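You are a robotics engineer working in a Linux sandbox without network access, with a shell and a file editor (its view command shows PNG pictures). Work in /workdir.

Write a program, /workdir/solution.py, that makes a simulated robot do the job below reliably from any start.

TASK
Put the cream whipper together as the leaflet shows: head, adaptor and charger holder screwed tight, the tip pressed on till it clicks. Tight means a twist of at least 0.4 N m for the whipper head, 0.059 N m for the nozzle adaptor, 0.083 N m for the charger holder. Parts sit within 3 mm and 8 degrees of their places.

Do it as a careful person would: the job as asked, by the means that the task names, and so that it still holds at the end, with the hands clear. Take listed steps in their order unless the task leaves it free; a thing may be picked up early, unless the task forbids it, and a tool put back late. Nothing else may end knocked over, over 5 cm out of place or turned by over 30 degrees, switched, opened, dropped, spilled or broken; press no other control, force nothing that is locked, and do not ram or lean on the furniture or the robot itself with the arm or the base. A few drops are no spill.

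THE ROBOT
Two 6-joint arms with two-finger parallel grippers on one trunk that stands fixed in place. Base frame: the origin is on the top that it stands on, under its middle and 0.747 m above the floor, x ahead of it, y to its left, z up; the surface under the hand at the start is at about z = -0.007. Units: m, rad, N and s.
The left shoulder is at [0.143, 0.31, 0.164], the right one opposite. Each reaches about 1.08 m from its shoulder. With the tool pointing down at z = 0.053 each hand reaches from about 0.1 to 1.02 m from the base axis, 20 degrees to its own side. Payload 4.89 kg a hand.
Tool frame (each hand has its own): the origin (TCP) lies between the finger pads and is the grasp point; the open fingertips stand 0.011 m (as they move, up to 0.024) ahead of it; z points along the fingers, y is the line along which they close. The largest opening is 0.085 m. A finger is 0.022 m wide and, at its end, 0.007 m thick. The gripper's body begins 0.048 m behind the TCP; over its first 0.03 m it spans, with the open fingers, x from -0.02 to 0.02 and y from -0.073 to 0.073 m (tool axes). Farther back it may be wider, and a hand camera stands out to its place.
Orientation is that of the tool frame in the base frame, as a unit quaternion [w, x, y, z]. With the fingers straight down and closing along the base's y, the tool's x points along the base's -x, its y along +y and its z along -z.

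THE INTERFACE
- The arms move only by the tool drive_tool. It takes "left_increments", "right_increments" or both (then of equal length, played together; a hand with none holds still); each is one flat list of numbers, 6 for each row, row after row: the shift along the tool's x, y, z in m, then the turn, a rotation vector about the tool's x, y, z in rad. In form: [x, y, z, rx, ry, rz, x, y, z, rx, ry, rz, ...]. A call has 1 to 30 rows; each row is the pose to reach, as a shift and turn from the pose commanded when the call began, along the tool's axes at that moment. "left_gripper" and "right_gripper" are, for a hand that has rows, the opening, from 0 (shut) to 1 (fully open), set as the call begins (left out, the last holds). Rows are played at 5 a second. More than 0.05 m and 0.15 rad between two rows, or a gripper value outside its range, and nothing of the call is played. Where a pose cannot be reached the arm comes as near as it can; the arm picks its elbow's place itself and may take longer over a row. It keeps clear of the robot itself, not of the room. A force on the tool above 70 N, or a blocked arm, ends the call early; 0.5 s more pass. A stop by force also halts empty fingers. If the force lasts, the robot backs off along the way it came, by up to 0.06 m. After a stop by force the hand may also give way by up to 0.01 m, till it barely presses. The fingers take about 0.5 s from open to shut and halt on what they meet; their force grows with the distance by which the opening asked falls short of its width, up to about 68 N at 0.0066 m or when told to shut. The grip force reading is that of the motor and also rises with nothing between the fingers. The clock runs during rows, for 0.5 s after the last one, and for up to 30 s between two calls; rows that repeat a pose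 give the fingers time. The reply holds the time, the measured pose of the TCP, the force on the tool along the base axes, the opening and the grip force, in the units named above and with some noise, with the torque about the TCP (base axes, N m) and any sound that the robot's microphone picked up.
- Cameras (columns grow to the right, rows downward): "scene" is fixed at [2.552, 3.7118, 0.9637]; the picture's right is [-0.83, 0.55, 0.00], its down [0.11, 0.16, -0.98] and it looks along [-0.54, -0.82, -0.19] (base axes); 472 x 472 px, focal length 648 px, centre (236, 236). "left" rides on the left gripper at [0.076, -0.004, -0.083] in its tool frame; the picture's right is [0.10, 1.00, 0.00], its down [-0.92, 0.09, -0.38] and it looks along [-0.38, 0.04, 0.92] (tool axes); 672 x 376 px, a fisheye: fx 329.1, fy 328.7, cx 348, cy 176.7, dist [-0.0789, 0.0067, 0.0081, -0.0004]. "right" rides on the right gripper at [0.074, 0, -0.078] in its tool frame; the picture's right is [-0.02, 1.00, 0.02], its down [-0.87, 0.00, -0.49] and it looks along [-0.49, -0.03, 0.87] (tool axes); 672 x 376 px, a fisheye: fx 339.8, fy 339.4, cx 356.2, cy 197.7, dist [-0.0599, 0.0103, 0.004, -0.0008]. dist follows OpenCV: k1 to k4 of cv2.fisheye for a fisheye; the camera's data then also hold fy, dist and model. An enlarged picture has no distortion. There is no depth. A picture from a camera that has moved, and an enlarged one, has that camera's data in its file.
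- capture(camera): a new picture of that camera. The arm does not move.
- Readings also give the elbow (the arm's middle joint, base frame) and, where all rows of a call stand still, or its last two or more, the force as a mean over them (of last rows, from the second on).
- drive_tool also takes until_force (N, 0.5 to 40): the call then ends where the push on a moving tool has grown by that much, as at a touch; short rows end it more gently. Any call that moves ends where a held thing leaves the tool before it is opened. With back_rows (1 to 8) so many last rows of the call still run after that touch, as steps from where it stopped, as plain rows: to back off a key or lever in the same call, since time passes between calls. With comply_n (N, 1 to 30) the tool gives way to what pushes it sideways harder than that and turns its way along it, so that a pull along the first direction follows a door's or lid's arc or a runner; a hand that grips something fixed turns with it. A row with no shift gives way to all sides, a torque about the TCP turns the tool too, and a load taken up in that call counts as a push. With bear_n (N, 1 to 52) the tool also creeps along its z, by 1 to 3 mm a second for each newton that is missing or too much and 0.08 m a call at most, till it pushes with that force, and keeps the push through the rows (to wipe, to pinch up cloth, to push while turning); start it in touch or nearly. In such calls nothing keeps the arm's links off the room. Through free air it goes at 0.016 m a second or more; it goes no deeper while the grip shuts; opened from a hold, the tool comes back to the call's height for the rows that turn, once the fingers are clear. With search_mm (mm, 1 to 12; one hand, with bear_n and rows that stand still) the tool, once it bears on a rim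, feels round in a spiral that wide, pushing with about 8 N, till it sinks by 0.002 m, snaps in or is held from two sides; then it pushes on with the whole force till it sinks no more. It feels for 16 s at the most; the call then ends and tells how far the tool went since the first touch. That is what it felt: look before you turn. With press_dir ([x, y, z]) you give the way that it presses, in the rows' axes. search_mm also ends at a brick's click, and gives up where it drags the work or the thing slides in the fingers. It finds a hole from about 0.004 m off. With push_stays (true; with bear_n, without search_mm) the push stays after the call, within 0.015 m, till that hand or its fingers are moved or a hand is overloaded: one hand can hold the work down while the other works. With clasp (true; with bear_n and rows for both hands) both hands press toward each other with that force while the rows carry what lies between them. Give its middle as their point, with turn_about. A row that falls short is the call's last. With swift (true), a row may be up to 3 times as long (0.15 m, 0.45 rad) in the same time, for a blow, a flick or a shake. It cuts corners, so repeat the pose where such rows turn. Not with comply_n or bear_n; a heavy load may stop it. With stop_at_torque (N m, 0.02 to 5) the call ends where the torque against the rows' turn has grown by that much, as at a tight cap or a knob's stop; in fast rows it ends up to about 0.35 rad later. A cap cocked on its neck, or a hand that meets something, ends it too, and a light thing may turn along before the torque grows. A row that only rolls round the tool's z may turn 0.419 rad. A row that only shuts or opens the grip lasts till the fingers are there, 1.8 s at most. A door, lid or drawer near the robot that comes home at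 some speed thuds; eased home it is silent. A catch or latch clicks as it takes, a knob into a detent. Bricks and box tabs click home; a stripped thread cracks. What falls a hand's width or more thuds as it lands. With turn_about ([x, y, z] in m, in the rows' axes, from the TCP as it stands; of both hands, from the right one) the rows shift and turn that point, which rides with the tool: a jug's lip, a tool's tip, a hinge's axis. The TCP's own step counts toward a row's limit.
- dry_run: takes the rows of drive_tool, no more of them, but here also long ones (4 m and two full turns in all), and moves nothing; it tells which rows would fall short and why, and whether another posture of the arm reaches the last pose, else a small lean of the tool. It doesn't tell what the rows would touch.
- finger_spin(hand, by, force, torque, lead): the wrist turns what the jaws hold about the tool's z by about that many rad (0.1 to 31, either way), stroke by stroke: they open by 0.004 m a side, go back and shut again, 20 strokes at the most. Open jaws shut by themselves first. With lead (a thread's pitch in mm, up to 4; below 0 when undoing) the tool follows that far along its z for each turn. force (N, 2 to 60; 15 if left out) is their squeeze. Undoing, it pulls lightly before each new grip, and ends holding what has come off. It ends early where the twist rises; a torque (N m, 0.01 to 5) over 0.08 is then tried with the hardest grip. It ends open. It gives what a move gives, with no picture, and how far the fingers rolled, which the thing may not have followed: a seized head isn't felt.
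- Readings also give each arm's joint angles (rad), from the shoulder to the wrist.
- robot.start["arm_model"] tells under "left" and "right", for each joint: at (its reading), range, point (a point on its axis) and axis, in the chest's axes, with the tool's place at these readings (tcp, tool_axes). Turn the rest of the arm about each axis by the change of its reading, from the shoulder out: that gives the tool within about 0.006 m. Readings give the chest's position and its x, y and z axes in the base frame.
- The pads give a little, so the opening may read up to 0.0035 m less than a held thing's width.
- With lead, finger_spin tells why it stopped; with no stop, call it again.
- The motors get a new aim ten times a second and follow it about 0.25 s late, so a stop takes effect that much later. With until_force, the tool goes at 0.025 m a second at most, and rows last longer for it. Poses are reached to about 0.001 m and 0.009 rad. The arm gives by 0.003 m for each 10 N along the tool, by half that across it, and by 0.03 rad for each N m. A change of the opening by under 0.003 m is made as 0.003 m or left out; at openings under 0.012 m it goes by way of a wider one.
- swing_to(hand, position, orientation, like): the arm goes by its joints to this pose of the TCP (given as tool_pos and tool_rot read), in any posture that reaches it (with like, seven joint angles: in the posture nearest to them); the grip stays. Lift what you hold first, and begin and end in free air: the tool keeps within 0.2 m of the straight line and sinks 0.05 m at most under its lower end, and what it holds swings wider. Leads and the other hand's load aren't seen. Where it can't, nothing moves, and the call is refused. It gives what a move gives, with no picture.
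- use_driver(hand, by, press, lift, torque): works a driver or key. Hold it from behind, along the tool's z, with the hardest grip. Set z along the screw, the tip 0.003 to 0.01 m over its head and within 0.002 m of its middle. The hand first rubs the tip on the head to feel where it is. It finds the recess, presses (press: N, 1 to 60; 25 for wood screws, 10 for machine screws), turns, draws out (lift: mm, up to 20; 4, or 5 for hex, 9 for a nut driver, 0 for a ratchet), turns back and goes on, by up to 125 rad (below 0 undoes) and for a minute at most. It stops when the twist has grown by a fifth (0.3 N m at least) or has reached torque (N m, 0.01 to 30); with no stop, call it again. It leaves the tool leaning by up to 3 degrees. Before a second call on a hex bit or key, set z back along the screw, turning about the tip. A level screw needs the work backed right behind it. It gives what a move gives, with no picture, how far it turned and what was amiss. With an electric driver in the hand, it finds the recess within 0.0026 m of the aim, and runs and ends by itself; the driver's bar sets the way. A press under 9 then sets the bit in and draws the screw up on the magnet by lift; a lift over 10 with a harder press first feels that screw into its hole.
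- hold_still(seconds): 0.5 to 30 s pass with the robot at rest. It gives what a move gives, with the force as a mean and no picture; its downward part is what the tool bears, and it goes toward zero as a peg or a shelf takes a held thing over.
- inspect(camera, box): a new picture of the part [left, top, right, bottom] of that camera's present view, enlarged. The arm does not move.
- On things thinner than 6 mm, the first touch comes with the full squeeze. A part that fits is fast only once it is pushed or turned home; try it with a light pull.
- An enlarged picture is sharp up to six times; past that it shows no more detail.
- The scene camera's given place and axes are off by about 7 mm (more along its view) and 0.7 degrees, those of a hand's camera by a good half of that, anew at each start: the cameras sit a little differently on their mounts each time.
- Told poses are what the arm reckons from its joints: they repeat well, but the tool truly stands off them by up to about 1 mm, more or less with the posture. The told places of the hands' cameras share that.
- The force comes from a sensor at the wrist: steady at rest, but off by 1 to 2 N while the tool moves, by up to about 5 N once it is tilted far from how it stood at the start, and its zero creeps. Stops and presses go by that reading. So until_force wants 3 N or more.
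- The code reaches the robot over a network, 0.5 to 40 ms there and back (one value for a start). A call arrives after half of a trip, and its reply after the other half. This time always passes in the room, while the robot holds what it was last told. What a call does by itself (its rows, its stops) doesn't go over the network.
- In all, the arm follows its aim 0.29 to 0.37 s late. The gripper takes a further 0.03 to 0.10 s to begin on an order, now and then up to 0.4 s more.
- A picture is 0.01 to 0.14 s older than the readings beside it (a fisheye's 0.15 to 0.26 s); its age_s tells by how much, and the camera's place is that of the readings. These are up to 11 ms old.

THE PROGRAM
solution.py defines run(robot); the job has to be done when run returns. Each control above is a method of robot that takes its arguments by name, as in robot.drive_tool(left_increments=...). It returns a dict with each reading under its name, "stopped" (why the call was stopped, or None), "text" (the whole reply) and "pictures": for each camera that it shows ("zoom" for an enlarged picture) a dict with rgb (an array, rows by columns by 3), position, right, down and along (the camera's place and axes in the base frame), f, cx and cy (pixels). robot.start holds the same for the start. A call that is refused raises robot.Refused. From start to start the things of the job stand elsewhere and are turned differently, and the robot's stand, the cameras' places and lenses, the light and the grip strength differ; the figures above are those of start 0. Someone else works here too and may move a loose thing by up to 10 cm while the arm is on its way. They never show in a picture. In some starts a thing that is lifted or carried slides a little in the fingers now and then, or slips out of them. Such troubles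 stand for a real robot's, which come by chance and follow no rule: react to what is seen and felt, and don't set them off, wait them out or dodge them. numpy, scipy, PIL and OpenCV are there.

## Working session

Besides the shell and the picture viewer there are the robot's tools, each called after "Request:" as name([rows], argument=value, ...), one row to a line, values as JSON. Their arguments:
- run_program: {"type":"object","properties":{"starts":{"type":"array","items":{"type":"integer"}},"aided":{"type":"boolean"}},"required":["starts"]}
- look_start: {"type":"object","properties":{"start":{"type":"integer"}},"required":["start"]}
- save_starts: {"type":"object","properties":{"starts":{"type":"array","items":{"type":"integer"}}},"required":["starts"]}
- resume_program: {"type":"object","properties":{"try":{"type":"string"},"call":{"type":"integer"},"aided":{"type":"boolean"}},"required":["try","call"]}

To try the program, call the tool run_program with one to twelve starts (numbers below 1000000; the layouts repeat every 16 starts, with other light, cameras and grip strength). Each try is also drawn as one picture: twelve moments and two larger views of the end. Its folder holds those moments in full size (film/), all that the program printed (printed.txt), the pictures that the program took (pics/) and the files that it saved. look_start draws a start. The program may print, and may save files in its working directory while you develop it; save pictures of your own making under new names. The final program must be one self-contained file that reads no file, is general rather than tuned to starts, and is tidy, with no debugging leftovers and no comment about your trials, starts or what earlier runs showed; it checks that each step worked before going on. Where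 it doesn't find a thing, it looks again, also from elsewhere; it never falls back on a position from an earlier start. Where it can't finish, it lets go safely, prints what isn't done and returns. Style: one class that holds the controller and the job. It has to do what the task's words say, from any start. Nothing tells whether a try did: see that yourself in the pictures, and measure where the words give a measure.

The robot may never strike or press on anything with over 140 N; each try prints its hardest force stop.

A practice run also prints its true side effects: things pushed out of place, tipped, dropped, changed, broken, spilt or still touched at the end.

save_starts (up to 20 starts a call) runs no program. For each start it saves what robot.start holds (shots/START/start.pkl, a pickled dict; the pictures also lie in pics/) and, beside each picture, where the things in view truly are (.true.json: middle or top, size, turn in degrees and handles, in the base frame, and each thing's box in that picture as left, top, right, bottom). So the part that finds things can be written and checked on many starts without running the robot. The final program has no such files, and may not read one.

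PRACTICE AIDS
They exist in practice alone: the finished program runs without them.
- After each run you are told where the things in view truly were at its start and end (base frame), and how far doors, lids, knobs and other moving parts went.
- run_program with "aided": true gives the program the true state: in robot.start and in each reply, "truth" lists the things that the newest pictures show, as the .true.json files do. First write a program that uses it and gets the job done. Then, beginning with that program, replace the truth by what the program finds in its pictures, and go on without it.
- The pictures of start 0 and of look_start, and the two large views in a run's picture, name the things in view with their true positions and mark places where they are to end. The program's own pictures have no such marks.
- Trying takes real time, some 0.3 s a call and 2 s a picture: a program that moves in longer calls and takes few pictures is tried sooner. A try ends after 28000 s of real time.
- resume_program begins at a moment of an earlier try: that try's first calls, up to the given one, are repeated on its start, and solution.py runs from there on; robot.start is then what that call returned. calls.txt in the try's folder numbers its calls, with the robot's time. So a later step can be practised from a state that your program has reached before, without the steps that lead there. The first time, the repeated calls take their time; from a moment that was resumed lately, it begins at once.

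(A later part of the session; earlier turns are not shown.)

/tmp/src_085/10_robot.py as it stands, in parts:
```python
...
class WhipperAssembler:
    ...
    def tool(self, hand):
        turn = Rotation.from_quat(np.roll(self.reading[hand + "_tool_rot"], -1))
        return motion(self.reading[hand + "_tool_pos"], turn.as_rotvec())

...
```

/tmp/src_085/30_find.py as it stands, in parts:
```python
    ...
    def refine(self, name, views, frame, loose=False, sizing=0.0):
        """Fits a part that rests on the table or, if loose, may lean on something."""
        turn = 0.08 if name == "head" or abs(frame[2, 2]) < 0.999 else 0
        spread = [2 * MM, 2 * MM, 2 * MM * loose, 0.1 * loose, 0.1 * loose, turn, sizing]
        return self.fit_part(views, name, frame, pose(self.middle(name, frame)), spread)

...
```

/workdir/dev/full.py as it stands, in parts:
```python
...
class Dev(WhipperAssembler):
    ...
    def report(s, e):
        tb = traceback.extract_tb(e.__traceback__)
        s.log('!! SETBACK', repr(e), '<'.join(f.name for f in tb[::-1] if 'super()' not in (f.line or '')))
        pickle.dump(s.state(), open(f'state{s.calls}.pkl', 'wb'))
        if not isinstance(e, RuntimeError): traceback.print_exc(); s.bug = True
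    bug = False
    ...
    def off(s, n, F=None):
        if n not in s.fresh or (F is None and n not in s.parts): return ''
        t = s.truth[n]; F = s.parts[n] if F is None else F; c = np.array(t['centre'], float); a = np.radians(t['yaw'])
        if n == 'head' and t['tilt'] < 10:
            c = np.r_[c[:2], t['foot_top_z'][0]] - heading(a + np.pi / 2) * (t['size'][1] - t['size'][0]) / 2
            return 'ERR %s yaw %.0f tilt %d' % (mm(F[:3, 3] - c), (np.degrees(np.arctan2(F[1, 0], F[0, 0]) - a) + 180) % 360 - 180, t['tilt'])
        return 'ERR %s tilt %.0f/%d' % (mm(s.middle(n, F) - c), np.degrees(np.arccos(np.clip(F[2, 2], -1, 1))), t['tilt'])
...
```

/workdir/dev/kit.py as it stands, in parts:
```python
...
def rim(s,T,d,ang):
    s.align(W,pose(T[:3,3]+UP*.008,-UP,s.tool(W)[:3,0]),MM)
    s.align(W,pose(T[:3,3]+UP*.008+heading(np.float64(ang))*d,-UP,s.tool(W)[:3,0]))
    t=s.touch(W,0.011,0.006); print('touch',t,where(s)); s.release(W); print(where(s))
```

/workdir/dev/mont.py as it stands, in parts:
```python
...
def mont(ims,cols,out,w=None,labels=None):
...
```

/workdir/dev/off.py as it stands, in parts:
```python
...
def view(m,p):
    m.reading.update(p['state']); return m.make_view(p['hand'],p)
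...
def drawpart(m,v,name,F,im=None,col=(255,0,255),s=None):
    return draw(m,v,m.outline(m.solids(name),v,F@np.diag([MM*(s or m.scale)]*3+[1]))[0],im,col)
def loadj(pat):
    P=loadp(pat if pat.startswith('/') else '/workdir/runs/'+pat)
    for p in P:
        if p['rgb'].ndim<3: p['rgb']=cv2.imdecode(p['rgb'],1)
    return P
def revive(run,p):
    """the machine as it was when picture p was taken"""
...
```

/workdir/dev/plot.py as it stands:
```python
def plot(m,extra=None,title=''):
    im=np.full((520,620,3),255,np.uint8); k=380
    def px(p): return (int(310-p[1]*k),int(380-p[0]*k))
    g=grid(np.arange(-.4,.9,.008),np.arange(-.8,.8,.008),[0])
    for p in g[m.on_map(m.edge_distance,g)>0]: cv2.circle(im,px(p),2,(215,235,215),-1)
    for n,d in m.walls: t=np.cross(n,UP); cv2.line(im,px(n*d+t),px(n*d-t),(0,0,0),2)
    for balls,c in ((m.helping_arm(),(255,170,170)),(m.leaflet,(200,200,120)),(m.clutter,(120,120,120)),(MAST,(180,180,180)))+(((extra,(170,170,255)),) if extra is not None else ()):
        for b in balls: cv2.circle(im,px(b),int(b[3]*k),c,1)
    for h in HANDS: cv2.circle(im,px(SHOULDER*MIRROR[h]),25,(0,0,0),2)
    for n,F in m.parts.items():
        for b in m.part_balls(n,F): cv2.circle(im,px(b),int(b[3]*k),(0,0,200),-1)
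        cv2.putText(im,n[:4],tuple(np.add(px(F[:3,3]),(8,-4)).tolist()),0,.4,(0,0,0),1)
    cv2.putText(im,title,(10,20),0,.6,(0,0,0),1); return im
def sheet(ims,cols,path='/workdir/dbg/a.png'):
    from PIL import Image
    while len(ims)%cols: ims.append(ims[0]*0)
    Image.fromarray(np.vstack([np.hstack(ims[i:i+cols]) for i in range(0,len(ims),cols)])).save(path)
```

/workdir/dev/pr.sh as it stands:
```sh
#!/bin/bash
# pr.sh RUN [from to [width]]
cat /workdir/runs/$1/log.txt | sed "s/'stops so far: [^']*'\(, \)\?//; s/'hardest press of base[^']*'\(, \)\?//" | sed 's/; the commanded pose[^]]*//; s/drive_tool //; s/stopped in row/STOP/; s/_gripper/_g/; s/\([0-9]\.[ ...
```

```bash
cd /workdir; for r in 160 161 162 163 167 169 170 171 172 173 174 175; do echo "=== $r"; grep -h "SETBACK\|WORKED\|HOME\|=====\|leant\|TWIST\|thud\|crack" runs/085_start$r/log.txt | sed 's/RuntimeError//; s/np.float64//g' | grep -v "===== add.*True" | cut -c1-190 | head -48; done
```

```text
=== 160
#197 ===== survey True sim 477s real 751s
#269 HOME gasket (0.2) ERR (-0.6 0.4 -0.4) tilt 0/0
#357 TWIST head 0.81 [0.0, 0.01, 0.27, 0.34, 0.47, 0.7, 0.46, 0.81, 0.82]
#371 HOME head (-1.0) ERR (-0.2 0.1 -0.5) yaw -0 tilt 0
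#432 HOME piston (0.2) ERR (-0.0 0.5 0.4) tilt 0/0
#480 TWIST adaptor 0.30 [-0.02, 0.01, 0.01, 0.08, 0.28, 0.3]
#486 HOME adaptor (0.6) ERR (0.2 0.5 -0.6) tilt 0/0
#524 HOME charger (0.9) ERR (-0.7 0.6 -0.1) tilt 0/0
#536 !! SETBACK ('the holder is no longer where it was') sight<take<bring<add<persist
#555 !! SETBACK ('the holder is no longer where it was') sight<take<bring<add<persist
#611 !! SETBACK ('the holder is no longer where it was') sight<take<bring<add<persist
#697 !! SETBACK ('the holder is no longer where it was') sight<take<bring<add<persist
#731 !! SETBACK ('the holder did not go on') set_on<bring<add<persist
#756 !! SETBACK ('the holder is no longer where it was') sight<take<bring<add<persist
#816 !! SETBACK ('the holder is no longer where it was') sight<take<bring<add<persist
#903 !! SETBACK ('the holder is no longer where it was') sight<take<bring<add<persist
#923 !! SETBACK ('the holder is no longer where it was') sight<take<bring<add<persist
#944 !! SETBACK ('the holder is no longer where it was') sight<take<bring<add<persist
#964 !! SETBACK ('the holder is no longer where it was') sight<take<bring<add<persist
#1048 !! SETBACK ('the holder is no longer where it was') sight<take<bring<add<persist
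#1069 !! SETBACK ('the holder is no longer where it was') sight<take<bring<add<persist
#1088 !! SETBACK ('the holder is no longer where it was') sight<take<bring<add<persist
#1108 !! SETBACK ('the holder is no longer where it was') sight<take<bring<add<persist
#1255 !! SETBACK ('the holder is no longer where it was') sight<take<bring<add<persist
#1255 ===== add holder False sim 2568s real 4091s
#1263 ===== clear_away True sim 2589s real 4116s
=== 161
#131 ===== survey True sim 248s real 333s
#206 HOME gasket (0.2) ERR (1.5 -0.4 -0.1) tilt 0/0
#291 TWIST head 0.85 [0.01, 0.21, 0.64, 0.86, 1.16]
#304 HOME head (-1.0) ERR (0.1 0.0 -0.8) yaw 0 tilt 0
#338 HOME piston (0.0) ERR (0.3 0.4 0.7) tilt 0/0
#355 !! SETBACK ('the adaptor is not between the fingers') grasp<take<bring<add<persist
#437 TWIST adaptor 0.24 [0.01, 0.25, 0.31]
#443 HOME adaptor (0.6) ERR (0.5 1.0 0.1) tilt 0/0
#478 HOME charger (1.0) ERR (0.5 -0.3 0.5) tilt 0/0
#528 TWIST holder 0.26 [0.0, 0.09, 0.12, 0.16, 0.26, 0.31]
#571 WORKED 19 grip 30.7 [0.0, 0.33, 0.61, 0.49, 0.88, 0.82, 0.85, 0.81, 0.76, 0.76, 0.79, 0.7, 0.0, 0.02] [0.82, 0.85, 0.81, 0.76, 0.76, 0.79, 0.7, 0.0, 0.02, -0.01, 0.04, 0.06, 0.04, 0.05]
#593 TWIST holder 0.44 [0.0, 0.12, 0.1, 0.09, 0.44, 0.6]
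#599 HOME holder (0.3) ERR (1.5 -1.3 0.4) tilt 0/0
#634 HOME tip (0.4) ERR (0.2 -0.1 0.0) tilt 0/0
#641 ===== clear_away True sim 1256s real 2339s
=== 162
#109 ===== survey True sim 198s real 280s
#145 !! SETBACK ('the bottle is no longer where it was') sight<steady<bring<add<persist
#161 !! SETBACK ('the bottle is no longer where it was') sight<steady<bring<add<persist
#181 !! SETBACK ('the bottle is no longer where it was') sight<steady<bring<add<persist
#226 !! SETBACK ('the bottle is no longer where it was') sight<steady<bring<add<persist
#245 !! SETBACK ('the bottle is no longer where it was') sight<steady<bring<add<persist
#265 !! SETBACK ('the bottle is no longer where it was') sight<steady<bring<add<persist
#284 !! SETBACK ('the bottle is no longer where it was') sight<steady<bring<add<persist
#331 !! SETBACK ('the bottle is no longer where it was') sight<steady<bring<add<persist
#347 !! SETBACK ('the bottle is no longer where it was') sight<steady<bring<add<persist
#362 !! SETBACK ('the bottle is no longer where it was') sight<steady<bring<add<persist
#381 !! SETBACK ('the bottle is no longer where it was') sight<steady<bring<add<persist
#427 !! SETBACK ('the bottle is no longer where it was') sight<steady<bring<add<persist
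#446 !! SETBACK ('the bottle is no longer where it was') sight<steady<bring<add<persist
#465 !! SETBACK ('the bottle is no longer where it was') sight<steady<bring<add<persist
#481 !! SETBACK ('the bottle is no longer where it was') sight<steady<bring<add<persist
#528 !! SETBACK ('the bottle is no longer where it was') sight<steady<bring<add<persist
#528 ===== add gasket False sim 1063s real 1124s
#532 ===== clear_away True sim 1071s real 1130s
=== 163
#103 ===== survey True sim 181s real 257s
#182 HOME gasket (0.8) ERR (-0.7 -0.6 0.4) tilt 0/0
#304 TWIST head 1.06 [-0.01, 0.24, 0.34, 0.67, 1.05, 0.76, 1.18, 0.94]
#317 HOME head (-0.0) ERR (0.3 -0.3 0.7) yaw 0 tilt 1
#356 HOME piston (-0.4) ERR (-0.2 -0.7 -0.0) tilt 0/1
#402 TWIST adaptor 0.41 [0.0, 0.41, 0.66]
#408 HOME adaptor (-0.0) ERR (-1.1 -0.7 -0.1) tilt 0/0
#442 HOME charger (0.4) ERR (0.1 -0.5 -0.5) tilt 0/0
#491 TWIST holder 0.21 [-0.01, 0.05, 0.09, 0.14, 0.2, 0.25]
#524 WORKED 15 grip 83.6 [0.0, 0.41, 0.72, 0.97, 0.63, 0.83, 0.87, 0.01, 0.01, 0.04, 0.02, 0.03, 0.02, 0.02] [0.41, 0.72, 0.97, 0.63, 0.83, 0.87, 0.01, 0.01, 0.04, 0.02, 0.03, 0.02, 0.02, 0.
#545 TWIST holder 0.41 [0.0, 0.41, 0.53]
#551 HOME holder (-0.3) ERR (2.6 0.1 -1.1) tilt 0/1
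#640 HOME tip (-0.4) ERR (-0.6 -0.2 -0.6) tilt 0/1
#648 ===== clear_away True sim 1310s real 2487s
=== 167
#125 ===== survey True sim 217s real 296s
#140    . L {} ['heard: thud', 'stopped in row 9 (left hand): the held thing left the tool'] (203.0 35.3 135.5) F [-0.2, 3.0, 4.4] M [0.11, -0.09, 0.01] w 0.0
#140 !! SETBACK ('the left arm did not get through') follow<travel<go<put_down<relocate<arrange<add<persist
#142 !! SETBACK ('the left arm did not get through') follow<travel<park<search<locate<arrange<add<persist
#230    . R {} ['heard: thud', 'stopped in row 4 (right hand): the held thing left the tool'] (254.3 -10.0 173.2) F [1.3, -0.8, -0.1] M [0.12, 0.17, 0.02] w 0.0
#230 !! SETBACK ('the right arm did not get through') follow<travel<go<set_on<bring<add<persist
#312 HOME gasket (0.7) ERR (0.1 -2.6 -0.1) tilt 0/0
#411 TWIST head 0.89 [0.04, 0.24, 0.58, 0.82, -0.08, 0.8, -0.13, 0.37, 0.75, 0.28, 0.95, 0.93]
#426 HOME head (0.7) ERR (0.4 -0.8 0.5) yaw -0 tilt 2
#462 HOME piston (-0.9) ERR (0.1 0.1 -0.7) tilt 0/1
#509 TWIST adaptor 0.37 [0.02, 0.08, 0.12, 0.39, 0.4]
#515 HOME adaptor (-0.5) ERR (1.5 -0.4 -0.5) tilt 0/0
#553 HOME charger (-0.2) ERR (0.1 -1.1 -0.5) tilt 0/0
#583 !! SETBACK ('the holder did not go on') set_on<bring<add<persist
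#646 TWIST holder 0.19 [0.03, 0.11, 0.12, 0.11, 0.22, 0.24]
#673 WORKED 10 grip 53.6 [0.04, 0.03, 0.04, 0.05, 0.07, 0.05, 0.05, 0.08, 0.05, 0.04] [0.04, 0.03, 0.04, 0.05, 0.07, 0.05, 0.05, 0.08, 0.05, 0.04]
#689 TWIST holder 0.28 [0.04, 0.32, 0.52]
#695 HOME holder (-0.9) ERR (1.0 -0.4 -0.7) tilt 0/0
#738 HOME tip (-0.8) ERR (0.1 -1.9 0.6) tilt 0/0
#746 ===== clear_away True sim 1428s real 2567s
=== 169
#107 ===== survey True sim 189s real 231s
#182 HOME gasket (-0.3) ERR (-1.1 -0.6 0.2) tilt 0/0
#275 TWIST head 0.93 [0.01, 0.18, 0.07, 1.07, 0.73, 0.88, 0.94]
#288 HOME head (-2.0) ERR (-0.6 0.6 -1.4) yaw 0 tilt 0
#328 HOME piston (0.0) ERR (0.2 -1.9 -0.7) tilt 0/0
#379 TWIST adaptor 0.21 [0.0, 0.21, 0.57]
#385 HOME adaptor (0.7) ERR (-1.2 -1.3 -0.4) tilt 0/0
#425 HOME charger (0.9) ERR (0.3 -0.7 -0.2) tilt 0/0
#489 TWIST holder 0.20 [0.0, 0.04, 0.06, 0.11, 0.14, 0.2, 0.26]
#527 WORKED 14 grip 76.4 [0.03, 0.28, 0.43, 0.58, 0.7, 0.87, 0.5, 0.9, 0.01, 0.0, 0.01, -0.01, 0.0, 0.0] [0.03, 0.28, 0.43, 0.58, 0.7, 0.87, 0.5, 0.9, 0.01, 0.0, 0.01, -0.01, 0.0, 0.0]
#548 TWIST holder 0.42 [0.01, 0.12, 0.43, 0.84]
#556 HOME holder (0.4) ERR (0.1 0.8 -0.5) tilt 0/0
#569 !! SETBACK ('the right arm did not get through') follow<travel<go<put_down<relocate<bring<add<persist
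#716 HOME tip (0.4) ERR (-0.0 0.7 0.2) tilt 0/0
#725 ===== clear_away True sim 1361s real 2515s
=== 170
#146 ===== survey True sim 279s real 373s
#221 HOME gasket (0.9) ERR (-0.7 -0.3 0.0) tilt 0/0
#348 TWIST head 0.89 [0.02, 0.07, 0.49, 0.35, 0.56, 0.67, 0.73, 0.62, 0.78, 0.91, 0.97]
#361 HOME head (-0.1) ERR (0.7 0.5 -0.1) yaw -0 tilt 0
#400 HOME piston (-0.4) ERR (0.1 0.8 0.4) tilt 0/1
#446 TWIST adaptor 0.34 [0.0, 0.34, 0.67]
#452 HOME adaptor (0.5) ERR (1.4 -0.5 -0.1) tilt 0/0
#488 HOME charger (0.7) ERR (0.7 -0.2 0.6) tilt 0/0
#500 !! SETBACK ('the holder is no longer where it was') sight<take<bring<add<persist
#519 !! SETBACK ('the holder is no longer where it was') sight<take<bring<add<persist
#538 !! SETBACK ('the holder is no longer where it was') sight<take<bring<add<persist
#577 !! SETBACK ('the holder is no longer where it was') sight<take<bring<add<persist
#599 !! SETBACK ('the holder is no longer where it was') sight<take<bring<add<persist
#618 !! SETBACK ('the holder is no longer where it was') sight<take<bring<add<persist
#678 !! SETBACK ('the holder is no longer where it was') sight<take<bring<add<persist
#715 !! SETBACK ('the holder is no longer where it was') sight<take<bring<add<persist
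#773 !! SETBACK ('the holder is no longer where it was') sight<take<bring<add<persist
#792 !! SETBACK ('the holder is no longer where it was') sight<take<bring<add<persist
#856 TWIST holder 0.22 [0.0, 0.08, 0.11, 0.16, 0.22, 0.31]
#890 WORKED 15 grip 78.4 [0.01, 0.24, 0.18, 0.01, 0.49, 0.97, 0.94, 0.94, -0.02, 0.02, 0.02, 0.0, 0.01, 0.02] [0.24, 0.18, 0.01, 0.49, 0.97, 0.94, 0.94, -0.02, 0.02, 0.02, 0.0, 0.01, 0.02, 0
#908 TWIST holder 0.26 [0.0, 0.26, 0.51]
#915 HOME holder (0.1) ERR (0.7 0.3 0.3) tilt 0/0
#956 HOME tip (0.4) ERR (0.2 -0.1 0.6) tilt 0/0
#964 ===== clear_away True sim 1912s real 3623s
=== 171
#189 ===== survey True sim 398s real 482s
#292 HOME gasket (0.9) ERR (-1.0 -0.5 0.9) tilt 0/0
#402 TWIST head 0.77 [0.01, -0.08, 0.26, 0.22, 0.43, 0.65, 0.61, 0.6, 0.59, 0.54, 0.4, 0.33, 0.36, 0.35, 0.48, 0.63, 0.64, 0.66, 0.73, 0.7, 0.8, 0.77, 0.78, 0.72, 0.75, 0.77]
#415 HOME head (-0.0) ERR (-0.3 0.0 -0.3) yaw 0 tilt 0
#454 HOME piston (-0.5) ERR (-0.6 -0.5 -0.2) tilt 0/0
#512 TWIST adaptor 0.19 [0.03, 0.08, 0.06, 0.11, 0.05, 0.15, 0.12, 0.22, 0.29]
#519 HOME adaptor (0.2) ERR (0.4 -0.2 0.2) tilt 0/0
#554 HOME charger (0.4) ERR (-0.2 0.6 0.1) tilt 0/0
#616 TWIST holder 0.29 [0.01, 0.09, 0.11, 0.38, 0.3]
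#622 HOME holder (-0.3) ERR (-0.2 1.8 -0.2) tilt 0/0
#664 HOME tip (-0.2) ERR (-0.3 -0.5 0.2) tilt 0/0
#674 ===== clear_away True sim 1389s real 2493s
=== 172
#130 ===== survey True sim 246s real 344s
#232 HOME gasket (0.5) ERR (-0.6 -0.8 -0.2) tilt 0/0
#322 TWIST head 0.87 [0.03, 0.38, 0.57, 0.9, 1.06]
#335 HOME head (-0.7) ERR (0.2 -0.9 -0.4) yaw 0 tilt 0
#369 HOME piston (-0.3) ERR (-0.1 -1.2 -0.3) tilt 0/0
#390 !! SETBACK ('the right arm did not get through') follow<travel<go<set_on<bring<add<persist
#474 TWIST adaptor 0.21 [0.03, 0.04, 0.06, 0.07, 0.05, 0.03, 0.03, -0.03, 0.07, 0.09, 0.01, 0.14, 0.1, 0.15, 0.13, 0.1, 0.25, 0.24]
#480 HOME adaptor (0.5) ERR (-1.1 -0.3 -0.9) tilt 0/0
#500    . R {} ['heard: thud', 'stopped in row 4 (right hand): the held thing left the tool'] (132.7 -261.6 170.6) F [-0.1, -0.2, 0.0] M [0.0, -0.03, 0.01] w 0.0
#500 !! SETBACK ('the right arm did not get through') follow<travel<go<set_on<bring<add<persist
#591 HOME charger (0.8) ERR (0.1 -0.5 -0.2) tilt 0/0
#641 TWIST holder 0.22 [0.03, 0.07, 0.1, 0.14, 0.15, 0.25, 0.31]
#697 WORKED 25 grip 82.0 [0.03, 0.46, 0.64, 0.8, 0.74, 0.74, 0.7, 0.87, 0.77, 0.75, 0.68, 0.81, 0.76, 0.7] [0.81, 0.76, 0.7, 0.77, 0.71, 0.82, 0.66, 0.82, 0.77, 0.02, 0.04, 0.03, 0.03, 0.01]
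#720 TWIST holder 0.30 [0.01, -0.06, 0.12, 0.06, 0.31, 0.44]
#726 HOME holder (0.2) ERR (0.1 -2.4 -0.6) tilt 0/0
#766 HOME tip (0.6) ERR (-0.4 -1.1 -0.3) tilt 0/1
#773 ===== clear_away True sim 1479s real 2867s
=== 173
#117 ===== survey True sim 213s real 277s
#175 !! SETBACK ('the gasket has left the fingers') measure_grip<take<bring<add<persist
#235 HOME gasket (0.7) ERR (-0.8 -1.9 0.3) tilt 0/0
#330 TWIST head 0.97 [-0.01, 0.84, 0.76, 0.96, 1.02]
#344 HOME head (-0.6) ERR (0.2 -0.4 -0.1) yaw 0 tilt 0
#379 HOME piston (-0.4) ERR (-0.0 -1.5 -0.4) tilt 0/0
#423 TWIST adaptor 0.24 [-0.03, 0.21, 0.55]
#429 HOME adaptor (0.2) ERR (1.0 -0.1 -0.1) tilt 0/0
#466 HOME charger (0.6) ERR (0.3 -1.5 -0.2) tilt 0/0
#543 TWIST holder 0.24 [-0.03, 0.03, 0.09, 0.15, 0.21, 0.26]
#568 WORKED 10 grip 52.7 [-0.01, 0.35, 0.39, 0.48, -0.01, -0.01, -0.02, 0.0, 0.01, -0.02] [-0.01, 0.35, 0.39, 0.48, -0.01, -0.01, -0.02, 0.0, 0.01, -0.02]
#587 TWIST holder 0.22 [-0.04, 0.18, 0.44]
#596 HOME holder (-0.0) ERR (0.4 -0.6 -0.5) tilt 0/0
#615 !! SETBACK ('the right arm did not get through') follow<travel<go<set_on<bring<add<persist
#696    . R {} ['heard: thud, thud', 'stops so far: 1, the hardest at 70 N'] (269.5 -93.4 262.6) F [2.9, 0.1, 0.3] M [-0.1, 0.06, 0.19] w 0.0284
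#702 !! SETBACK ('the tip is not on its seat') feel_top<fasten<add<persist
#757    . R {} ['heard: thud', 'stops so far: 1, the hardest at 70 N'] (268.3 -92.0 250.0) F [3.1, -0.1, 0.1] M [-0.11, -0.03, 0.22] w 0.0287
#764 !! SETBACK ('the tip is not on its seat') feel_top<fasten<add<persist
#848 HOME tip (0.1) ERR (-0.1 -2.2 -0.2) tilt 0/2
#855 ===== clear_away True sim 1692s real 3202s
=== 174
#139 ===== survey True sim 248s real 332s
#215 HOME gasket (0.8) ERR (-1.0 0.5 0.1) tilt 0/0
#336 TWIST head 1.15 [-0.02, 0.63, 1.13, 0.5, 0.94, 1.21]
#349 HOME head (-0.3) ERR (0.3 0.1 0.1) yaw -0 tilt 0
#384 HOME piston (-0.0) ERR (-0.5 0.1 0.2) tilt 0/0
#432 TWIST adaptor 0.49 [-0.05, 0.01, 0.01, 0.1, 0.44, 0.48]
#439 HOME adaptor (0.3) ERR (0.6 0.4 -0.4) tilt 0/0
#473 HOME charger (0.8) ERR (-0.4 -0.6 -0.6) tilt 0/0
#526 TWIST holder 0.19 [-0.05, 0.04, 0.08, 0.14, 0.21]
#591 WORKED 30 grip 83.6 [-0.01, 0.2, 0.46, 0.55, 0.59, 0.75, 0.68, 0.63, 0.57, 0.75, 0.75, 0.68, 0.63, 0.73] [0.92, 0.72, 0.73, 0.26, 0.72, 0.83, 0.74, 0.94, 0.99, -0.04, 0.06, -0.02, -0.04
#617 TWIST holder 0.52 [-0.04, 0.08, 0.1, 0.49, 0.48]
#624 HOME holder (-0.1) ERR (0.7 -0.3 -0.6) tilt 0/0
#683 HOME tip (0.4) ERR (-0.2 0.2 -0.2) tilt 0/1
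#690 ===== clear_away True sim 1350s real 2540s
=== 175
#106 ===== survey True sim 184s real 254s
#155 HOME gasket (-0.2) ERR (-0.9 -1.0 -0.2) tilt 0/0
#242 TWIST head 0.89 [0.01, 0.02, 0.11, 0.23, 0.29, 0.43, 0.58, 0.71, 0.76, 0.63, 0.91, 0.9]
#257 HOME head (-0.6) ERR (-0.9 -1.0 -0.7) yaw 0 tilt 0
#291 HOME piston (-0.1) ERR (-0.9 -0.1 0.0) tilt 0/0
#344 TWIST adaptor 0.16 [0.0, 0.04, 0.04, 0.03, 0.16, 0.16]
#351 HOME adaptor (0.4) ERR (0.2 0.4 -0.8) tilt 0/0
#390 HOME charger (0.9) ERR (0.2 0.0 0.2) tilt 0/0
#442 TWIST holder 0.36 [-0.01, 0.07, 0.08, 0.16, 0.35, 0.35]
#449 HOME holder (0.1) ERR (0.8 -0.5 -0.3) tilt 0/0
#485 !! SETBACK ('the tip is not on its seat') feel_top<fasten<add<persist
#528 !! SETBACK ("the tip can't be made out in the fingers") measure_grip<take<relocate<bring<add<persist
#554 !! SETBACK ("the tip can't be made out in the fingers") measure_grip<take<relocate<bring<add<persist
#611    . L {'bear_n': 10, 'search_mm': 3} ['the left tool went since the first touch: [0.0003, -0.0011, -0.0027]', 'heard: thud', 'stopped in row 8 (left hand): the held thing left the tool
#611 !! SETBACK ('the tip did not go on') set_on<bring<add<persist
#674 !! SETBACK ('the tip did not go on') set_on<bring<add<persist
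#718 !! SETBACK ('the tip did not go on') set_on<bring<add<persist
#762    . L {} ['heard: thud, thud'] (280.9 -48.8 251.5) F [1.5, 2.0, -3.3] M [0.27, 0.32, 0.33] w 0.0285
#769 !! SETBACK ('the tip is not on its seat') feel_top<fasten<add<persist
#844 !! SETBACK ('the tip did not go on') set_on<bring<add<persist
#887    . L {'left_gripper': 0.0} ['heard: thud'] (286.2 -37.1 246.9) F [1.6, 2.0, -3.9] M [-0.09, 0.6, 0.29] w 0.0
#892 !! SETBACK ('the tip is not on its seat') feel_top<fasten<add<persist
#930 !! SETBACK ('the right arm did not get through') follow<travel<park<take<relocate<bring<add<persist
#1000    . L {} ['heard: thud'] (271.5 -37.1 212.6) F [0.5, 0.7, -1.3] M [-0.09, 0.1, 0.04] w 0.028
#1007 !! SETBACK ('the tip is not on its seat') feel_top<fasten<add<persist
#1119 !! SETBACK ('the tip is no longer where it was') sight<take<relocate<bring<add<persist
#1186 !! SETBACK ('the tip is not between the fingers') grasp<take<bring<add<persist
#1225 !! SETBACK ('the tip did not go on') set_on<bring<add<persist
#1227 !! SETBACK ('the right arm found no free way') go<recover<persist
#1229 !! SETBACK ('the right arm found no free way') go<recover<persist
#1229 ===== add tip False sim 2333s real 4292s
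#1231 !! SETBACK ('the right arm found no free way') go<recover<clear_away<persist
#1233 !! SETBACK ('the right arm found no free way') go<recover<persist
#1235 !! SETBACK ('the right arm found no free way') go<recover<persist
#1237 !! SETBACK ('the right arm found no free way') go<recover<persist
#1239 !! SETBACK ('the right arm found no free way') go<recover<persist
#1241 !! SETBACK ('the right arm found no free way') go<recover<persist
#1243 !! SETBACK ('the right arm found no free way') go<recover<persist
#1245 !! SETBACK ('the right arm found no free way') go<recover<persist
#1247 !! SETBACK ('the right arm found no free way') go<recover<persist
#1249 !! SETBACK ('the right arm found no free way') go<recover<persist
#1251 !! SETBACK ('the right arm found no free way') go<recover<persist
#1253 !! SETBACK ('the right arm found no free way') go<recover<persist
#1255 !! SETBACK ('the right arm found no free way') go<recover<persist
#1257 !! SETBACK ('the right arm found no free way') go<recover<persist
#1259 !! SETBACK ('the right arm found no free way') go<recover<persist
#1261 !! SETBACK ('the right arm found no free way') go<recover<persist
#1261 ===== clear_away False sim 2365s real 4355s
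```

```bash
grep -c OK /tmp/f.txt; grep -v "^OK" /tmp/f.txt | cut -c1-400 | head -30
```

```text
668
FAILED 14 6 23s slip adaptor (317 14) up=[1. 0. 0.] gap 8 | !! no hand gets at the adaptor [drag<drag<bring] x5
FAILED 99 106 22s slip tip (359 195) up=[1. 0. 0.] gap 19 | !! no hand gets at the tip [drag<drag<bring] x4 | drag (0 60) lean 20 | reloc tip -> (341 243) 0.0 | !! no hand gets at the tip [drag<drag<bring]
FAILED 0 200 21s slip charger (164 -29) up=[1. 0. 0.] gap 2 | !! no hand gets at the charger [drag<drag<bring] x5
FAILED 99 218 13s slip tip (433 232) up=[1. 0. 0.] gap 76 | !! no hand gets at the tip [drag<drag<bring] x5
FAILED 14 119 22s slip tip (369 67) up=[1. 0. 0.] gap 8 | !! no hand gets at the tip [drag<drag<bring] x5
FAILED 110 179 23s slip tip (335 31) up=[1. 0. 0.] gap -0 | !! no hand gets at the tip [drag<drag<bring] x5
FAILED 103 369 20s slip holder (160 25) up=[1. 0. 0.] gap 1 | !! no hand gets at the holder [drag<drag<bring] x5
FAILED 14 475 222s slip bottle (219 -394) up=[1. 0. 0.] gap 64 | reloc bottle -> (223 114) -0.0 x4 | !! the bottle can't be steadied [arrange] | reloc bottle -> (223 114) -0.0 x4 | !! the bottle can't be steadied [arrange] | reloc bottle -> (223 114) -0.0 x4 | !! the bottle can't be steadied [arrange] | reloc bottle -> (223 114) -0.0 x4 | !! the bottle can't be steadied [arrange] | reloc bottle ->
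FAILED 4 551 25s slip tip (163 19) up=[1. 0. 0.] gap -1 | !! no hand gets at the tip [drag<drag<bring] x5
```

```bash
cd /workdir; dev/pr.sh 085_start160 524 760 170; echo; dev/pr.sh 085_start162 100 230 170; echo; dev/pr.sh 085_start170 488 830 170 | grep -v "^#[0-9]*    \. "
```

```text
#524 HOME charger (0.9) ERR (-0.7 0.6 -0.1) tilt 0/0
#524 ===== add charger True sim 1101s real 1917s
#531 measure head [0.31,0.31,0.31] (0.0 0.1 0.0) ERR (0.5 -0.3 -0.5) yaw -0 tilt 0
#531 TAKE left holder lean 0 to axis 90
#536 sight left holder [0.16]  
#536 !! SETBACK ('the holder is no longer where it was') sight<take<bring<add<persist
#544 examine holder (401.8 274.5 -6.7) True [0.19,0.16,0.19,0.16,0.24] ERR (-0.2 -0.7 -0.3) tilt 90/90 
#551 measure head [0.31,0.31,0.31] (0.1 -0.1 0.0) ERR (-0.4 -0.4 -0.5) yaw -0 tilt 0
#551 TAKE left holder lean -15 to axis 75
#555 sight left holder [0.13]  
#555 !! SETBACK ('the holder is no longer where it was') sight<take<bring<add<persist
#563 examine holder (401.8 274.3 -6.7) False [0.17,0.15,0.15,0.17,0.2]  
#586 examine holder (401.3 273.8 -6.7) True [0.18,0.18,0.15,0.15,0.22] ERR (-0.2 0.1 -0.3) tilt 90/90 
#593 examine holder (158.3 341.5 -6.7) False [0.06,0.07,0.05,0.07,0.12] ERR (-0.2 0.1 -0.3) tilt 90/90 
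#600 examine holder (-34.3 -132.8 -6.7) False [0.02,0.02,0.02,0.01,0.09] ERR (-0.2 0.1 -0.3) tilt 90/90 
#600 examine holder (-56.1 -124.4 -6.7) False [] ERR (-0.2 0.1 -0.3) tilt 90/90 
#607 measure head [0.36,0.36,0.36] (0.1 -0.0 0.0) ERR (-0.3 -0.4 -0.5) yaw -0 tilt 0
#607 TAKE left holder lean 15 to axis 105
#611 sight left holder [0.16]  
#611 !! SETBACK ('the holder is no longer where it was') sight<take<bring<add<persist
#625 examine holder (401.8 275.1 -6.7) False [0.16,0.14,0.14,0.16,0.2]  
#650 examine holder (401.3 273.8 -6.7) True [0.17,0.17,0.11,0.07,0.18] ERR (0.9 0.1 -0.3) tilt 90/90 
#658 examine holder (158.2 342.2 -6.7) False [0.04,0.03,0.06,0.04,0.09] ERR (0.9 0.1 -0.3) tilt 90/90 
#668 examine holder (-41.8 -130.7 -6.7) False [0.0,0.0,0.0,0.0,0.0] ERR (0.9 0.1 -0.3) tilt 90/90 
#675 examine holder (-6.0 -313.4 -6.7) False [0.05,0.1,0.06,0.05,0.1] ERR (0.9 0.1 -0.3) tilt 90/90 
#675 SITE True right ('(206.0 71.0 -6.7)','(206.0 71.0 -6.7)',array([ 0.76, 0.41, 2.6 , 1.44,-1.07, 0.  ])) 2s
#683 sight right head [0.26] (-0.5 0.7 0.0) ERR (-0.8 0.2 -0.5) yaw 1 tilt 0
#693 measure head [0.33,0.12,0.33] (0.9 0.0 0.0) ERR (0.1 -0.8 -0.5) yaw -0 tilt 0
#693 TAKE left holder lean 0 to axis 90
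#697 sight left holder [0.16]  
#697 !! SETBACK ('the holder is no longer where it was') sight<take<bring<add<persist
#705 examine holder (402.9 275.1 -6.7) True [0.17,0.19,0.19,0.2,0.23] ERR (2.4 -0.5 -0.3) tilt 90/90 
#712 measure head [0.34,0.34,0.34] (-0.1 -0.2 0.0) ERR (-0.0 -1.0 -0.5) yaw -0 tilt 0
#712 TAKE left holder lean 45 to axis 45
#716 sight left holder [0.24] (-0.1 -0.4 0.0) ERR (2.3 -0.5 -0.3) tilt 90/90
#723 grip holder [0.29,0.3] (-1.1 0.1 1.6) 1.2deg ERR (2.7 -0.7 -1.9) tilt 89/90
#727 grip holder [0.32,0.34] (0.2 0.0 -1.8) 1.0deg ERR (-0.3 -0.5 3.2) tilt 1/179
#730    . L {'until_force': 4} ['STOP 3: force'] (179.6 73.9 261.4) F [3.2,-3.6,-0.3] M [0.31,0.16,0.14] w 0.0248
#730 foot holder (0.5 -0.3 57.4)
#731    . L {'bear_n': 10,'search_mm': 3} ['the left tool went since the first touch: [-0.0012,-0.0018,0.0001]'] (178.1 72.2 261.4) F [3.4,-2.9,5.9] M [0.32,0.06,0.13] w 
#731 foot holder (-0.9 -2.0 57.4)
#731 !! SETBACK ('the holder did not go on') set_on<bring<add<persist
#736    . L {'until_force': 4} [] (434.5 268.6 20.3) F [0.9,4.0,4.0] M [-0.44,-0.13,0.48] w 0.0248
#745 examine holder (404.9 273.6 -6.7) True [0.16,0.16,0.12,0.12,0.21] ERR (-0.1 -0.3 0.2) tilt 89/90 
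#752 measure head [0.35,0.35,0.35] (-0.2 -0.4 0.0) ERR (0.0 -0.4 -0.5) yaw 1 tilt 0
#752 TAKE left holder lean -14 to axis 75
#756 sight left holder [0.13]  
#756 !! SETBACK ('the holder is no longer where it was') sight<take<bring<add<persist

#102 examine tip (241.7 -55.1 -6.9) True [0.36,0.36,0.16,0.16,0.39] ERR (-0.5 -0.4 -1.0) tilt 90/89 
#109 examine head (382.4 108.5 -6.9) True [0.4,0.16,0.4,0.13,0.44] ERR (-0.3 0.0 -0.9) yaw -0 tilt 0 
#109 ===== survey True sim 198s real 280s
#109 SITE True right ('(380.0 -210.0 -6.9)','(173.4 -49.7 -6.8)',array([-0.61, 0.44, 2.49, 1.36, 0.51, 0.  ])) 53s
#109 RELOCATE bottle
#109 TAKE left bottle lean 0 to axis 0
#116 sight left bottle [0.6] (0.6 -0.6 0.0) ERR (0.2 -0.4 -1.0) tilt 0/0
#123 grip bottle [0.6,0.59] (0.4 -0.1 -0.8) 0.3deg ERR (-0.6 0.2 -0.6) tilt 0/0
#126 grip bottle [0.66,0.66] (0.1 0.1 0.0) 0.1deg ERR (-0.7 0.3 -1.2) tilt 0/0
#128    . L {'until_force': 4} ['STOP 8: force'] (380.5 -211.2 89.9) F [-0.4,-0.7,-2.2] M [0.1,-0.07,0.03] w 0.0549
#138 examine bottle (380.0 -209.7 -6.9) True [0.51,0.12,0.13,0.11,0.65] ERR (0.0 0.5 -1.1) tilt 0/0 
#145 sight right bottle [0.49]  
#145 !! SETBACK ('the bottle is no longer where it was') sight<steady<bring<add<persist
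#155 examine bottle (380.0 -209.5 -6.9) True [0.58,0.28,0.1,0.08,0.66] ERR (-0.5 0.2 -1.2) tilt 0/0 
#155 SITE True right ('(375.5 -184.8 -6.9)','(375.5 -184.8 -6.9)',array([-0.54, 0.44, 2.51, 1.37, 0.44, 0.  ])) 17s
#161 sight right bottle [0.5]  
#161 !! SETBACK ('the bottle is no longer where it was') sight<steady<bring<add<persist
#173 examine bottle (375.5 -184.8 -6.9) True [0.45,0.09,0.1,0.11,0.63] ERR (-0.7 -0.1 -1.1) tilt 0/0 
#181 sight right bottle [0.46]  
#181 !! SETBACK ('the bottle is no longer where it was') sight<steady<bring<add<persist
#191 examine bottle (375.3 -185.1 -6.9) True [0.57,0.11,0.1,0.12,0.67] ERR (-0.3 0.2 -1.2) tilt 0/0 
#220 examine gasket (219.8 86.5 -6.9) True [0.49,0.18,0.18,0.15,0.53] ERR (-0.1 -0.1 -1.3) tilt 0/0 scale 0.996
#220 SITE True right ('(368.7 -173.8 -6.9)','(368.7 -173.8 -6.9)',array([-0.43, 0.48, 2.37, 1.28, 0.54, 0.  ])) 14s
#226 sight right bottle [0.48]  
#226 !! SETBACK ('the bottle is no longer where it was') sight<steady<bring<add<persist

#488 HOME charger (0.7) ERR (0.7 -0.2 0.6) tilt 0/0
#488 ===== add charger True sim 973s real 1672s
#495 measure head [0.28,0.28,0.28] (0.0 0.1 0.0) ERR (-0.3 -0.1 -0.1) yaw -0 tilt 0
#495 TAKE right holder lean -31 to axis 60
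#500 sight right holder [0.15]  
#500 !! SETBACK ('the holder is no longer where it was') sight<take<bring<add<persist
#508 examine holder (312.3 -111.0 -4.1) True [0.21,0.19,0.21,0.19,0.24] ERR (0.0 -1.0 -0.4) tilt 90/90 
#515 measure head [0.28,0.28,0.28] (0.2 -0.2 0.0) ERR (-0.0 -0.2 -0.1) yaw -0 tilt 0
#515 TAKE right holder lean 15 to axis 105
#519 sight right holder [0.17]  
#519 !! SETBACK ('the holder is no longer where it was') sight<take<bring<add<persist
#527 examine holder (312.0 -111.0 -4.1) True [0.21,0.21,0.15,0.15,0.23] ERR (-0.1 -0.4 -0.4) tilt 90/90 
#534 measure head [0.26,0.26,0.26] (0.3 -0.0 0.0) ERR (0.3 -0.3 -0.1) yaw 1 tilt 0
#534 TAKE right holder lean 0 to axis 90
#538 sight right holder [0.15]  
#538 !! SETBACK ('the holder is no longer where it was') sight<take<bring<add<persist
#553 examine holder (311.9 -110.4 -4.1) True [0.17,0.15,0.17,0.17,0.21] ERR (-0.4 2.2 0.4) tilt 89/90 
#553 SITE True left ('(206.6 33.6 -4.1)','(206.6 33.6 -4.1)',array([ 1.23, 0.39, 2.64, 1.46,-2.18,-0.  ])) 2s
#562 sight left head [0.41] (-1.0 0.7 0.0) ERR (0.3 0.4 -0.1) yaw -0 tilt 0
#573 measure head [0.28,0.19,0.28] (0.9 -1.0 0.0) ERR (0.2 0.4 -0.1) yaw 0 tilt 0
#573 TAKE right holder lean -29 to axis 60
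#577 sight right holder [0.17]  
#577 !! SETBACK ('the holder is no longer where it was') sight<take<bring<add<persist
#586 examine holder (311.6 -107.8 -4.1) True [0.25,0.25,0.21,0.21,0.27] ERR (0.1 -0.4 -0.4) tilt 90/90 
#594 measure head [0.29,0.29,0.29] (0.3 -0.0 0.0) ERR (0.3 0.2 -0.1) yaw -1 tilt 0
#594 TAKE right holder lean -15 to axis 75
#599 sight right holder [0.16]  
#599 !! SETBACK ('the holder is no longer where it was') sight<take<bring<add<persist
#607 examine holder (312.1 -110.4 -4.1) True [0.18,0.18,0.13,0.16,0.21] ERR (0.1 -0.3 -0.4) tilt 90/90 
#614 measure head [0.27,0.27,0.27] (0.4 -0.0 0.0) ERR (0.7 0.2 -0.1) yaw 0 tilt 0
#614 TAKE right holder lean 0 to axis 90
#618 sight right holder [0.16]  
#618 !! SETBACK ('the holder is no longer where it was') sight<take<bring<add<persist
#626 examine holder (312.1 -110.3 -4.1) False [0.16,0.14,0.15,0.14,0.19]  
#650 examine holder (312.0 -107.1 -4.1) True [0.16,0.19,0.15,0.19,0.21] ERR (0.5 -0.8 -0.4) tilt 90/90 
#659 examine holder (155.1 326.1 -4.1) False [0.08,0.06,0.08,0.03,0.09] ERR (0.5 -0.8 -0.4) tilt 90/90 
#666 examine holder (154.6 -342.1 -4.1) False [0.1,0.1,0.06,0.06,0.12] ERR (0.5 -0.8 -0.4) tilt 90/90 
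#666 examine holder (161.4 475.5 -4.1) False [] ERR (0.5 -0.8 -0.4) tilt 90/90 
#673 measure head [0.3,0.3,0.3] (-0.3 0.3 0.0) ERR (0.4 0.4 -0.1) yaw 0 tilt 0
#673 TAKE right holder lean 15 to axis 105
#678 sight right holder [0.16]  
#678 !! SETBACK ('the holder is no longer where it was') sight<take<bring<add<persist
#693 examine holder (312.5 -110.8 -4.1) True [0.23,0.18,0.23,0.18,0.31] ERR (0.1 -0.7 0.2) tilt 89/90 
#693 SITE True left ('(206.9 33.4 -4.1)','(206.9 33.4 -4.1)',array([ 1.23, 0.39, 2.64, 1.46,-2.18,-0.  ])) 1s
#701 sight left head [0.39] (0.8 -0.9 0.0) ERR (1.1 -0.5 -0.1) yaw -1 tilt 0
#711 measure head [0.27,0.23,0.27] (-0.9 0.1 0.0) ERR (0.3 -0.3 -0.1) yaw -0 tilt 0
#711 TAKE right holder lean -14 to axis 75
#715 sight right holder [0.16]  
#715 !! SETBACK ('the holder is no longer where it was') sight<take<bring<add<persist
#723 examine holder (312.1 -110.7 -4.1) False [0.16,0.16,0.14,0.15,0.19]  
#746 examine holder (312.0 -107.3 -4.1) True [0.22,0.14,0.21,0.21,0.25] ERR (0.1 -1.1 -0.4) tilt 90/90 
#753 examine holder (154.1 326.2 -4.1) False [0.06,0.03,0.03,0.05,0.08] ERR (0.1 -1.1 -0.4) tilt 90/90 
#762 examine holder (155.0 -342.5 -4.1) False [0.09,0.08,0.09,0.06,0.12] ERR (0.1 -1.1 -0.4) tilt 90/90 
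#762 examine holder (161.6 472.1 -4.1) False [] ERR (0.1 -1.1 -0.4) tilt 90/90 
#769 measure head [0.36,0.36,0.36] (0.5 0.1 0.0) ERR (0.8 -0.2 -0.1) yaw 0 tilt 0
#769 TAKE right holder lean -30 to axis 60
#773 sight right holder [0.17]  
#773 !! SETBACK ('the holder is no longer where it was') sight<take<bring<add<persist
#781 examine holder (312.1 -111.1 -4.1) True [0.17,0.17,0.13,0.13,0.19] ERR (-0.0 -0.3 -0.4) tilt 90/90 
#788 measure head [0.33,0.33,0.33] (0.1 -0.1 0.0) ERR (-0.0 -0.3 -0.1) yaw 0 tilt 0
#788 TAKE right holder lean 0 to axis 90
#792 sight right holder [0.16]  
#792 !! SETBACK ('the holder is no longer where it was') sight<take<bring<add<persist
#800 examine holder (312.0 -110.3 -4.1) True [0.18,0.14,0.17,0.17,0.23] ERR (0.4 -1.0 -0.1) tilt 90/90 
#807 measure head [0.33,0.33,0.33] (-0.2 0.1 0.0) ERR (0.8 -0.2 -0.1) yaw 0 tilt 0
#807 TAKE right holder lean 15 to axis 75
#813 sight right holder [0.24] (-0.2 0.1 0.0) ERR (0.1 -0.8 -0.1) tilt 90/90
#820 grip holder [0.35,0.35] (0.4 -0.6 -0.0) 1.0deg ERR (0.0 -0.4 -0.2) tilt 90/90
#824 grip holder [0.58,0.58] (0.1 0.1 -0.2) 0.4deg ERR (0.4 0.2 0.7) tilt 1/0
#830 foot holder (0.0 -0.1 -0.6)
#830 foot holder (0.0 -0.1 -0.6)
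```

```bash
cd /workdir; cat dev/off.py; cat dev/show.py; cat dev/mont.py; ls runs/085_start162 | head -60
```

```text
"""offline harness"""
import glob,pickle,time,sys
exec(''.join(open(f).read() for f in sorted(glob.glob('/workdir/src/[0-9]*.py'))))
from mont import mont
np.set_printoptions(precision=4,suppress=True,linewidth=170)
def loadp(pat): return [pickle.load(open(f,'rb')) for f in sorted(glob.glob(pat))]
def machine(start):
    return WhipperAssembler(SimpleNamespace(start=pickle.load(open(f'/workdir/shots/{start}/start.pkl','rb'))))
def view(m,p):
    m.reading.update(p['state']); return m.make_view(p['hand'],p)
def draw(m,v,pts,im=None,col=(255,0,255)):
    im=np.ascontiguousarray(v.lens['rgb'][...,:3]).copy() if im is None else im
    for u in m.project(v,pts):
        if np.all(abs(u)<3000): cv2.circle(im,tuple(int(x) for x in np.round(u*8)),10,col,-1,cv2.LINE_AA,3)
    return im
def drawpart(m,v,name,F,im=None,col=(255,0,255),s=None):
    return draw(m,v,m.outline(m.solids(name),v,F@np.diag([MM*(s or m.scale)]*3+[1]))[0],im,col)
def loadj(pat):
    P=loadp(pat if pat.startswith('/') else '/workdir/runs/'+pat)
    for p in P:
        if p['rgb'].ndim<3: p['rgb']=cv2.imdecode(p['rgb'],1)
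    return P
def revive(run,p):
    """the machine as it was when picture p was taken"""
    import re
    m=machine(0); fs=sorted(glob.glob(f'/workdir/runs/{run}/state*.pkl'),key=lambda f:int(re.findall(r'state(\d+)',f)[0]))
    if fs: d=pickle.load(open(fs[0],'rb')); d['edge_distance']=d['edge_distance'].astype(float); m.__dict__.update(d)
    m.__dict__.update(p['me']); m.reading.update(p['state'])
    for h in HANDS:
        for f in sorted(glob.glob(f'/workdir/runs/{run}/p*calibrate*.pkl')):
            c=pickle.load(open(f,'rb'))
            if c['hand']==h and 'dist' in c:
                r=dict(m.reading); m.reading.update(c['state']); m.told_mount[h]=np.linalg.inv(m.tool(h))@pose(c['position'],c['along'],c['right']); m.lens[h]={k:c[k] for k in ('f','fy','cx','cy','dist')}; m.reading=r; break
    return m
def restore(run,call):
    """the machine at a saved state"""
    p=loadp(f'/workdir/runs/{run}/p0006*')[0] if glob.glob(f'/workdir/runs/{run}/p0006*') else loadp(sorted(glob.glob(f'/workdir/runs/{run}/p0*'))[0])[0]
    m=revive(run,p); d=pickle.load(open(f'/workdir/runs/{run}/state{call}.pkl','rb')); d['edge_distance']=d['edge_distance'].astype(float)
    m.reading.update(d.pop('reading0')); m.__dict__.update(d); return m
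exec(open('/workdir/dev/off.py').read()); exec(open('/workdir/dev/plot.py').read())
cols,w=int(sys.argv[1]),int(sys.argv[2]); ims=[]
for pat in sys.argv[3:]:
    for p in loadj(pat):
        im=np.zeros((672,672,3),np.uint8); r=p['rgb'][:672,:672,:3]; im[:r.shape[0],:r.shape[1]]=r
        im=cv2.resize(im,(w,w),interpolation=cv2.INTER_AREA); cv2.putText(im,str(p.get('calls','')),(4,16),0,.55,(255,255,0),2); ims.append(im)
sheet(ims,cols)
import sys,pickle,glob,cv2,numpy as np
def mont(ims,cols,out,w=None,labels=None):
    if w: ims=[cv2.resize(i,(w,int(i.shape[0]*w/i.shape[1])),interpolation=cv2.INTER_AREA) for i in ims]
    H=max(i.shape[0] for i in ims); W=max(i.shape[1] for i in ims)
    rows=(len(ims)+cols-1)//cols; M=np.zeros((rows*H,cols*W,3),np.uint8)
    for k,i in enumerate(ims):
        i=np.ascontiguousarray(i)
        if labels: cv2.putText(i,labels[k],(3,14),0,.5,(255,255,0),1)
        M[k//cols*H:k//cols*H+i.shape[0],k%cols*W:k%cols*W+i.shape[1]]=i
    cv2.imwrite(out,M[:,:,::-1])
def load(f): return pickle.load(open(f,'rb'))['rgb'] if f.endswith('pkl') else cv2.imread(f)[:,:,::-1]
if __name__=='__main__':
    fs=sys.argv[3:]
    mont([load(f) for f in fs],int(sys.argv[1]),'/workdir/dbg/a.png',int(sys.argv[2]),[f.split('/')[-1] for f in fs])
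calls.txt
film
film.png
log.txt
p0006_calibrate_.pkl
p0007_calibrate_.pkl
p0010_calibrate_.pkl
p0013_calibrate_.pkl
p0016_calibrate_.pkl
p0019_calibrate_.pkl
p0022_calibrate_.pkl
p0024_calibrate_.pkl
p0025_calibrate_.pkl
p0028_calibrate_.pkl
p0031_calibrate_.pkl
p0034_calibrate_.pkl
p0037_calibrate_.pkl
p0040_calibrate_.pkl
p0049_examine_gasket.pkl
p0053_examine_gasket.pkl
p0056_examine_piston.pkl
p0060_examine_piston.pkl
p0063_examine_adaptor.pkl
p0067_examine_adaptor.pkl
p0070_examine_charger.pkl
p0074_examine_charger.pkl
p0078_examine_bottle.pkl
p0082_examine_bottle.pkl
p0087_examine_holder.pkl
p0091_examine_holder.pkl
p0098_examine_tip.pkl
p0102_examine_tip.pkl
p0105_examine_head.pkl
p0109_examine_head.pkl
p0116_sight_bottle.pkl
p0123_measure_grip_bottle.pkl
p0126_measure_grip_bottle.pkl
p0134_examine_bottle.pkl
p0138_examine_bottle.pkl
p0145_sight_bottle.pkl
p0151_examine_bottle.pkl
p0155_examine_bottle.pkl
p0161_sight_bottle.pkl
p0169_examine_bottle.pkl
p0173_examine_bottle.pkl
p0181_sight_bottle.pkl
p0187_examine_bottle.pkl
p0191_examine_bottle.pkl
p0200_search_bottle.pkl
p0203_search_bottle.pkl
p0206_search_bottle.pkl
p0209_search_bottle.pkl
p0212_search_bottle.pkl
p0216_examine_gasket.pkl
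p0220_examine_gasket.pkl
p0226_sight_bottle.pkl
p0234_examine_bottle.pkl
p0238_examine_bottle.pkl
p0245_sight_bottle.pkl
p0253_examine_bottle.pkl
```

```bash
cd /workdir/dev; cat > /tmp/t.py <<'EOF'
exec(open('/workdir/dev/off.py').read())
ims=[];lab=[]
for run,pat,n in [('085_start160','p0536*','holder'),('085_start160','p0555*','holder'),('085_start160','p070[0-5]*','holder'),('085_start160','p0727*','holder'),('085_start170','p0500*','holder'),('085_start162','p0145*','bottle'),('085_start162','p0161*','bottle')]:
    for p in loadj(f'{run}/{pat}'):
        m=revive(run,p); v=view(m,p); im=p['rgb'].copy()
        if n=='bottle':
            F,q,_=m.refine(n,[v],m.parts[n]); print((F-m.parts[n])[:3,3],q,m.tool(p['hand'])[:3,2],m.scale,p['truth']['bottle'])
            im=drawpart(m,v,n,m.parts[n]); im=drawpart(m,v,n,F,im,(0,255,0))
        ims.append(im); lab.append(f"{run[-3:]} {p['calls']}")
mont(ims,4,'/workdir/dbg/a.png',480,lab)
EOF
python3 - < /tmp/t.py
```

```text
[-0.0003  0.0078  0.    ] 0.4976905652384321 [ 0.1078  0.9942 -0.002 ] 0.9961270710479875 {'name': 'whipper bottle', 'centre': [0.38, -0.21, 0.055], 'size': [0.057, 0.057, 0.122], 'yaw': 144.0, 'tilt': 0, 'foot_top_z': [-0.006, 0.116]}
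[-0.0007  0.0071  0.    ] 0.5059423573066204 [ 0.0979  0.9952 -0.0002] 0.9961270710479875 {'name': 'whipper bottle', 'centre': [0.376, -0.185, 0.055], 'size': [0.057, 0.057, 0.122], 'yaw': 131.0, 'tilt': 0, 'foot_top_z': [-0.006, 0.116]}
```

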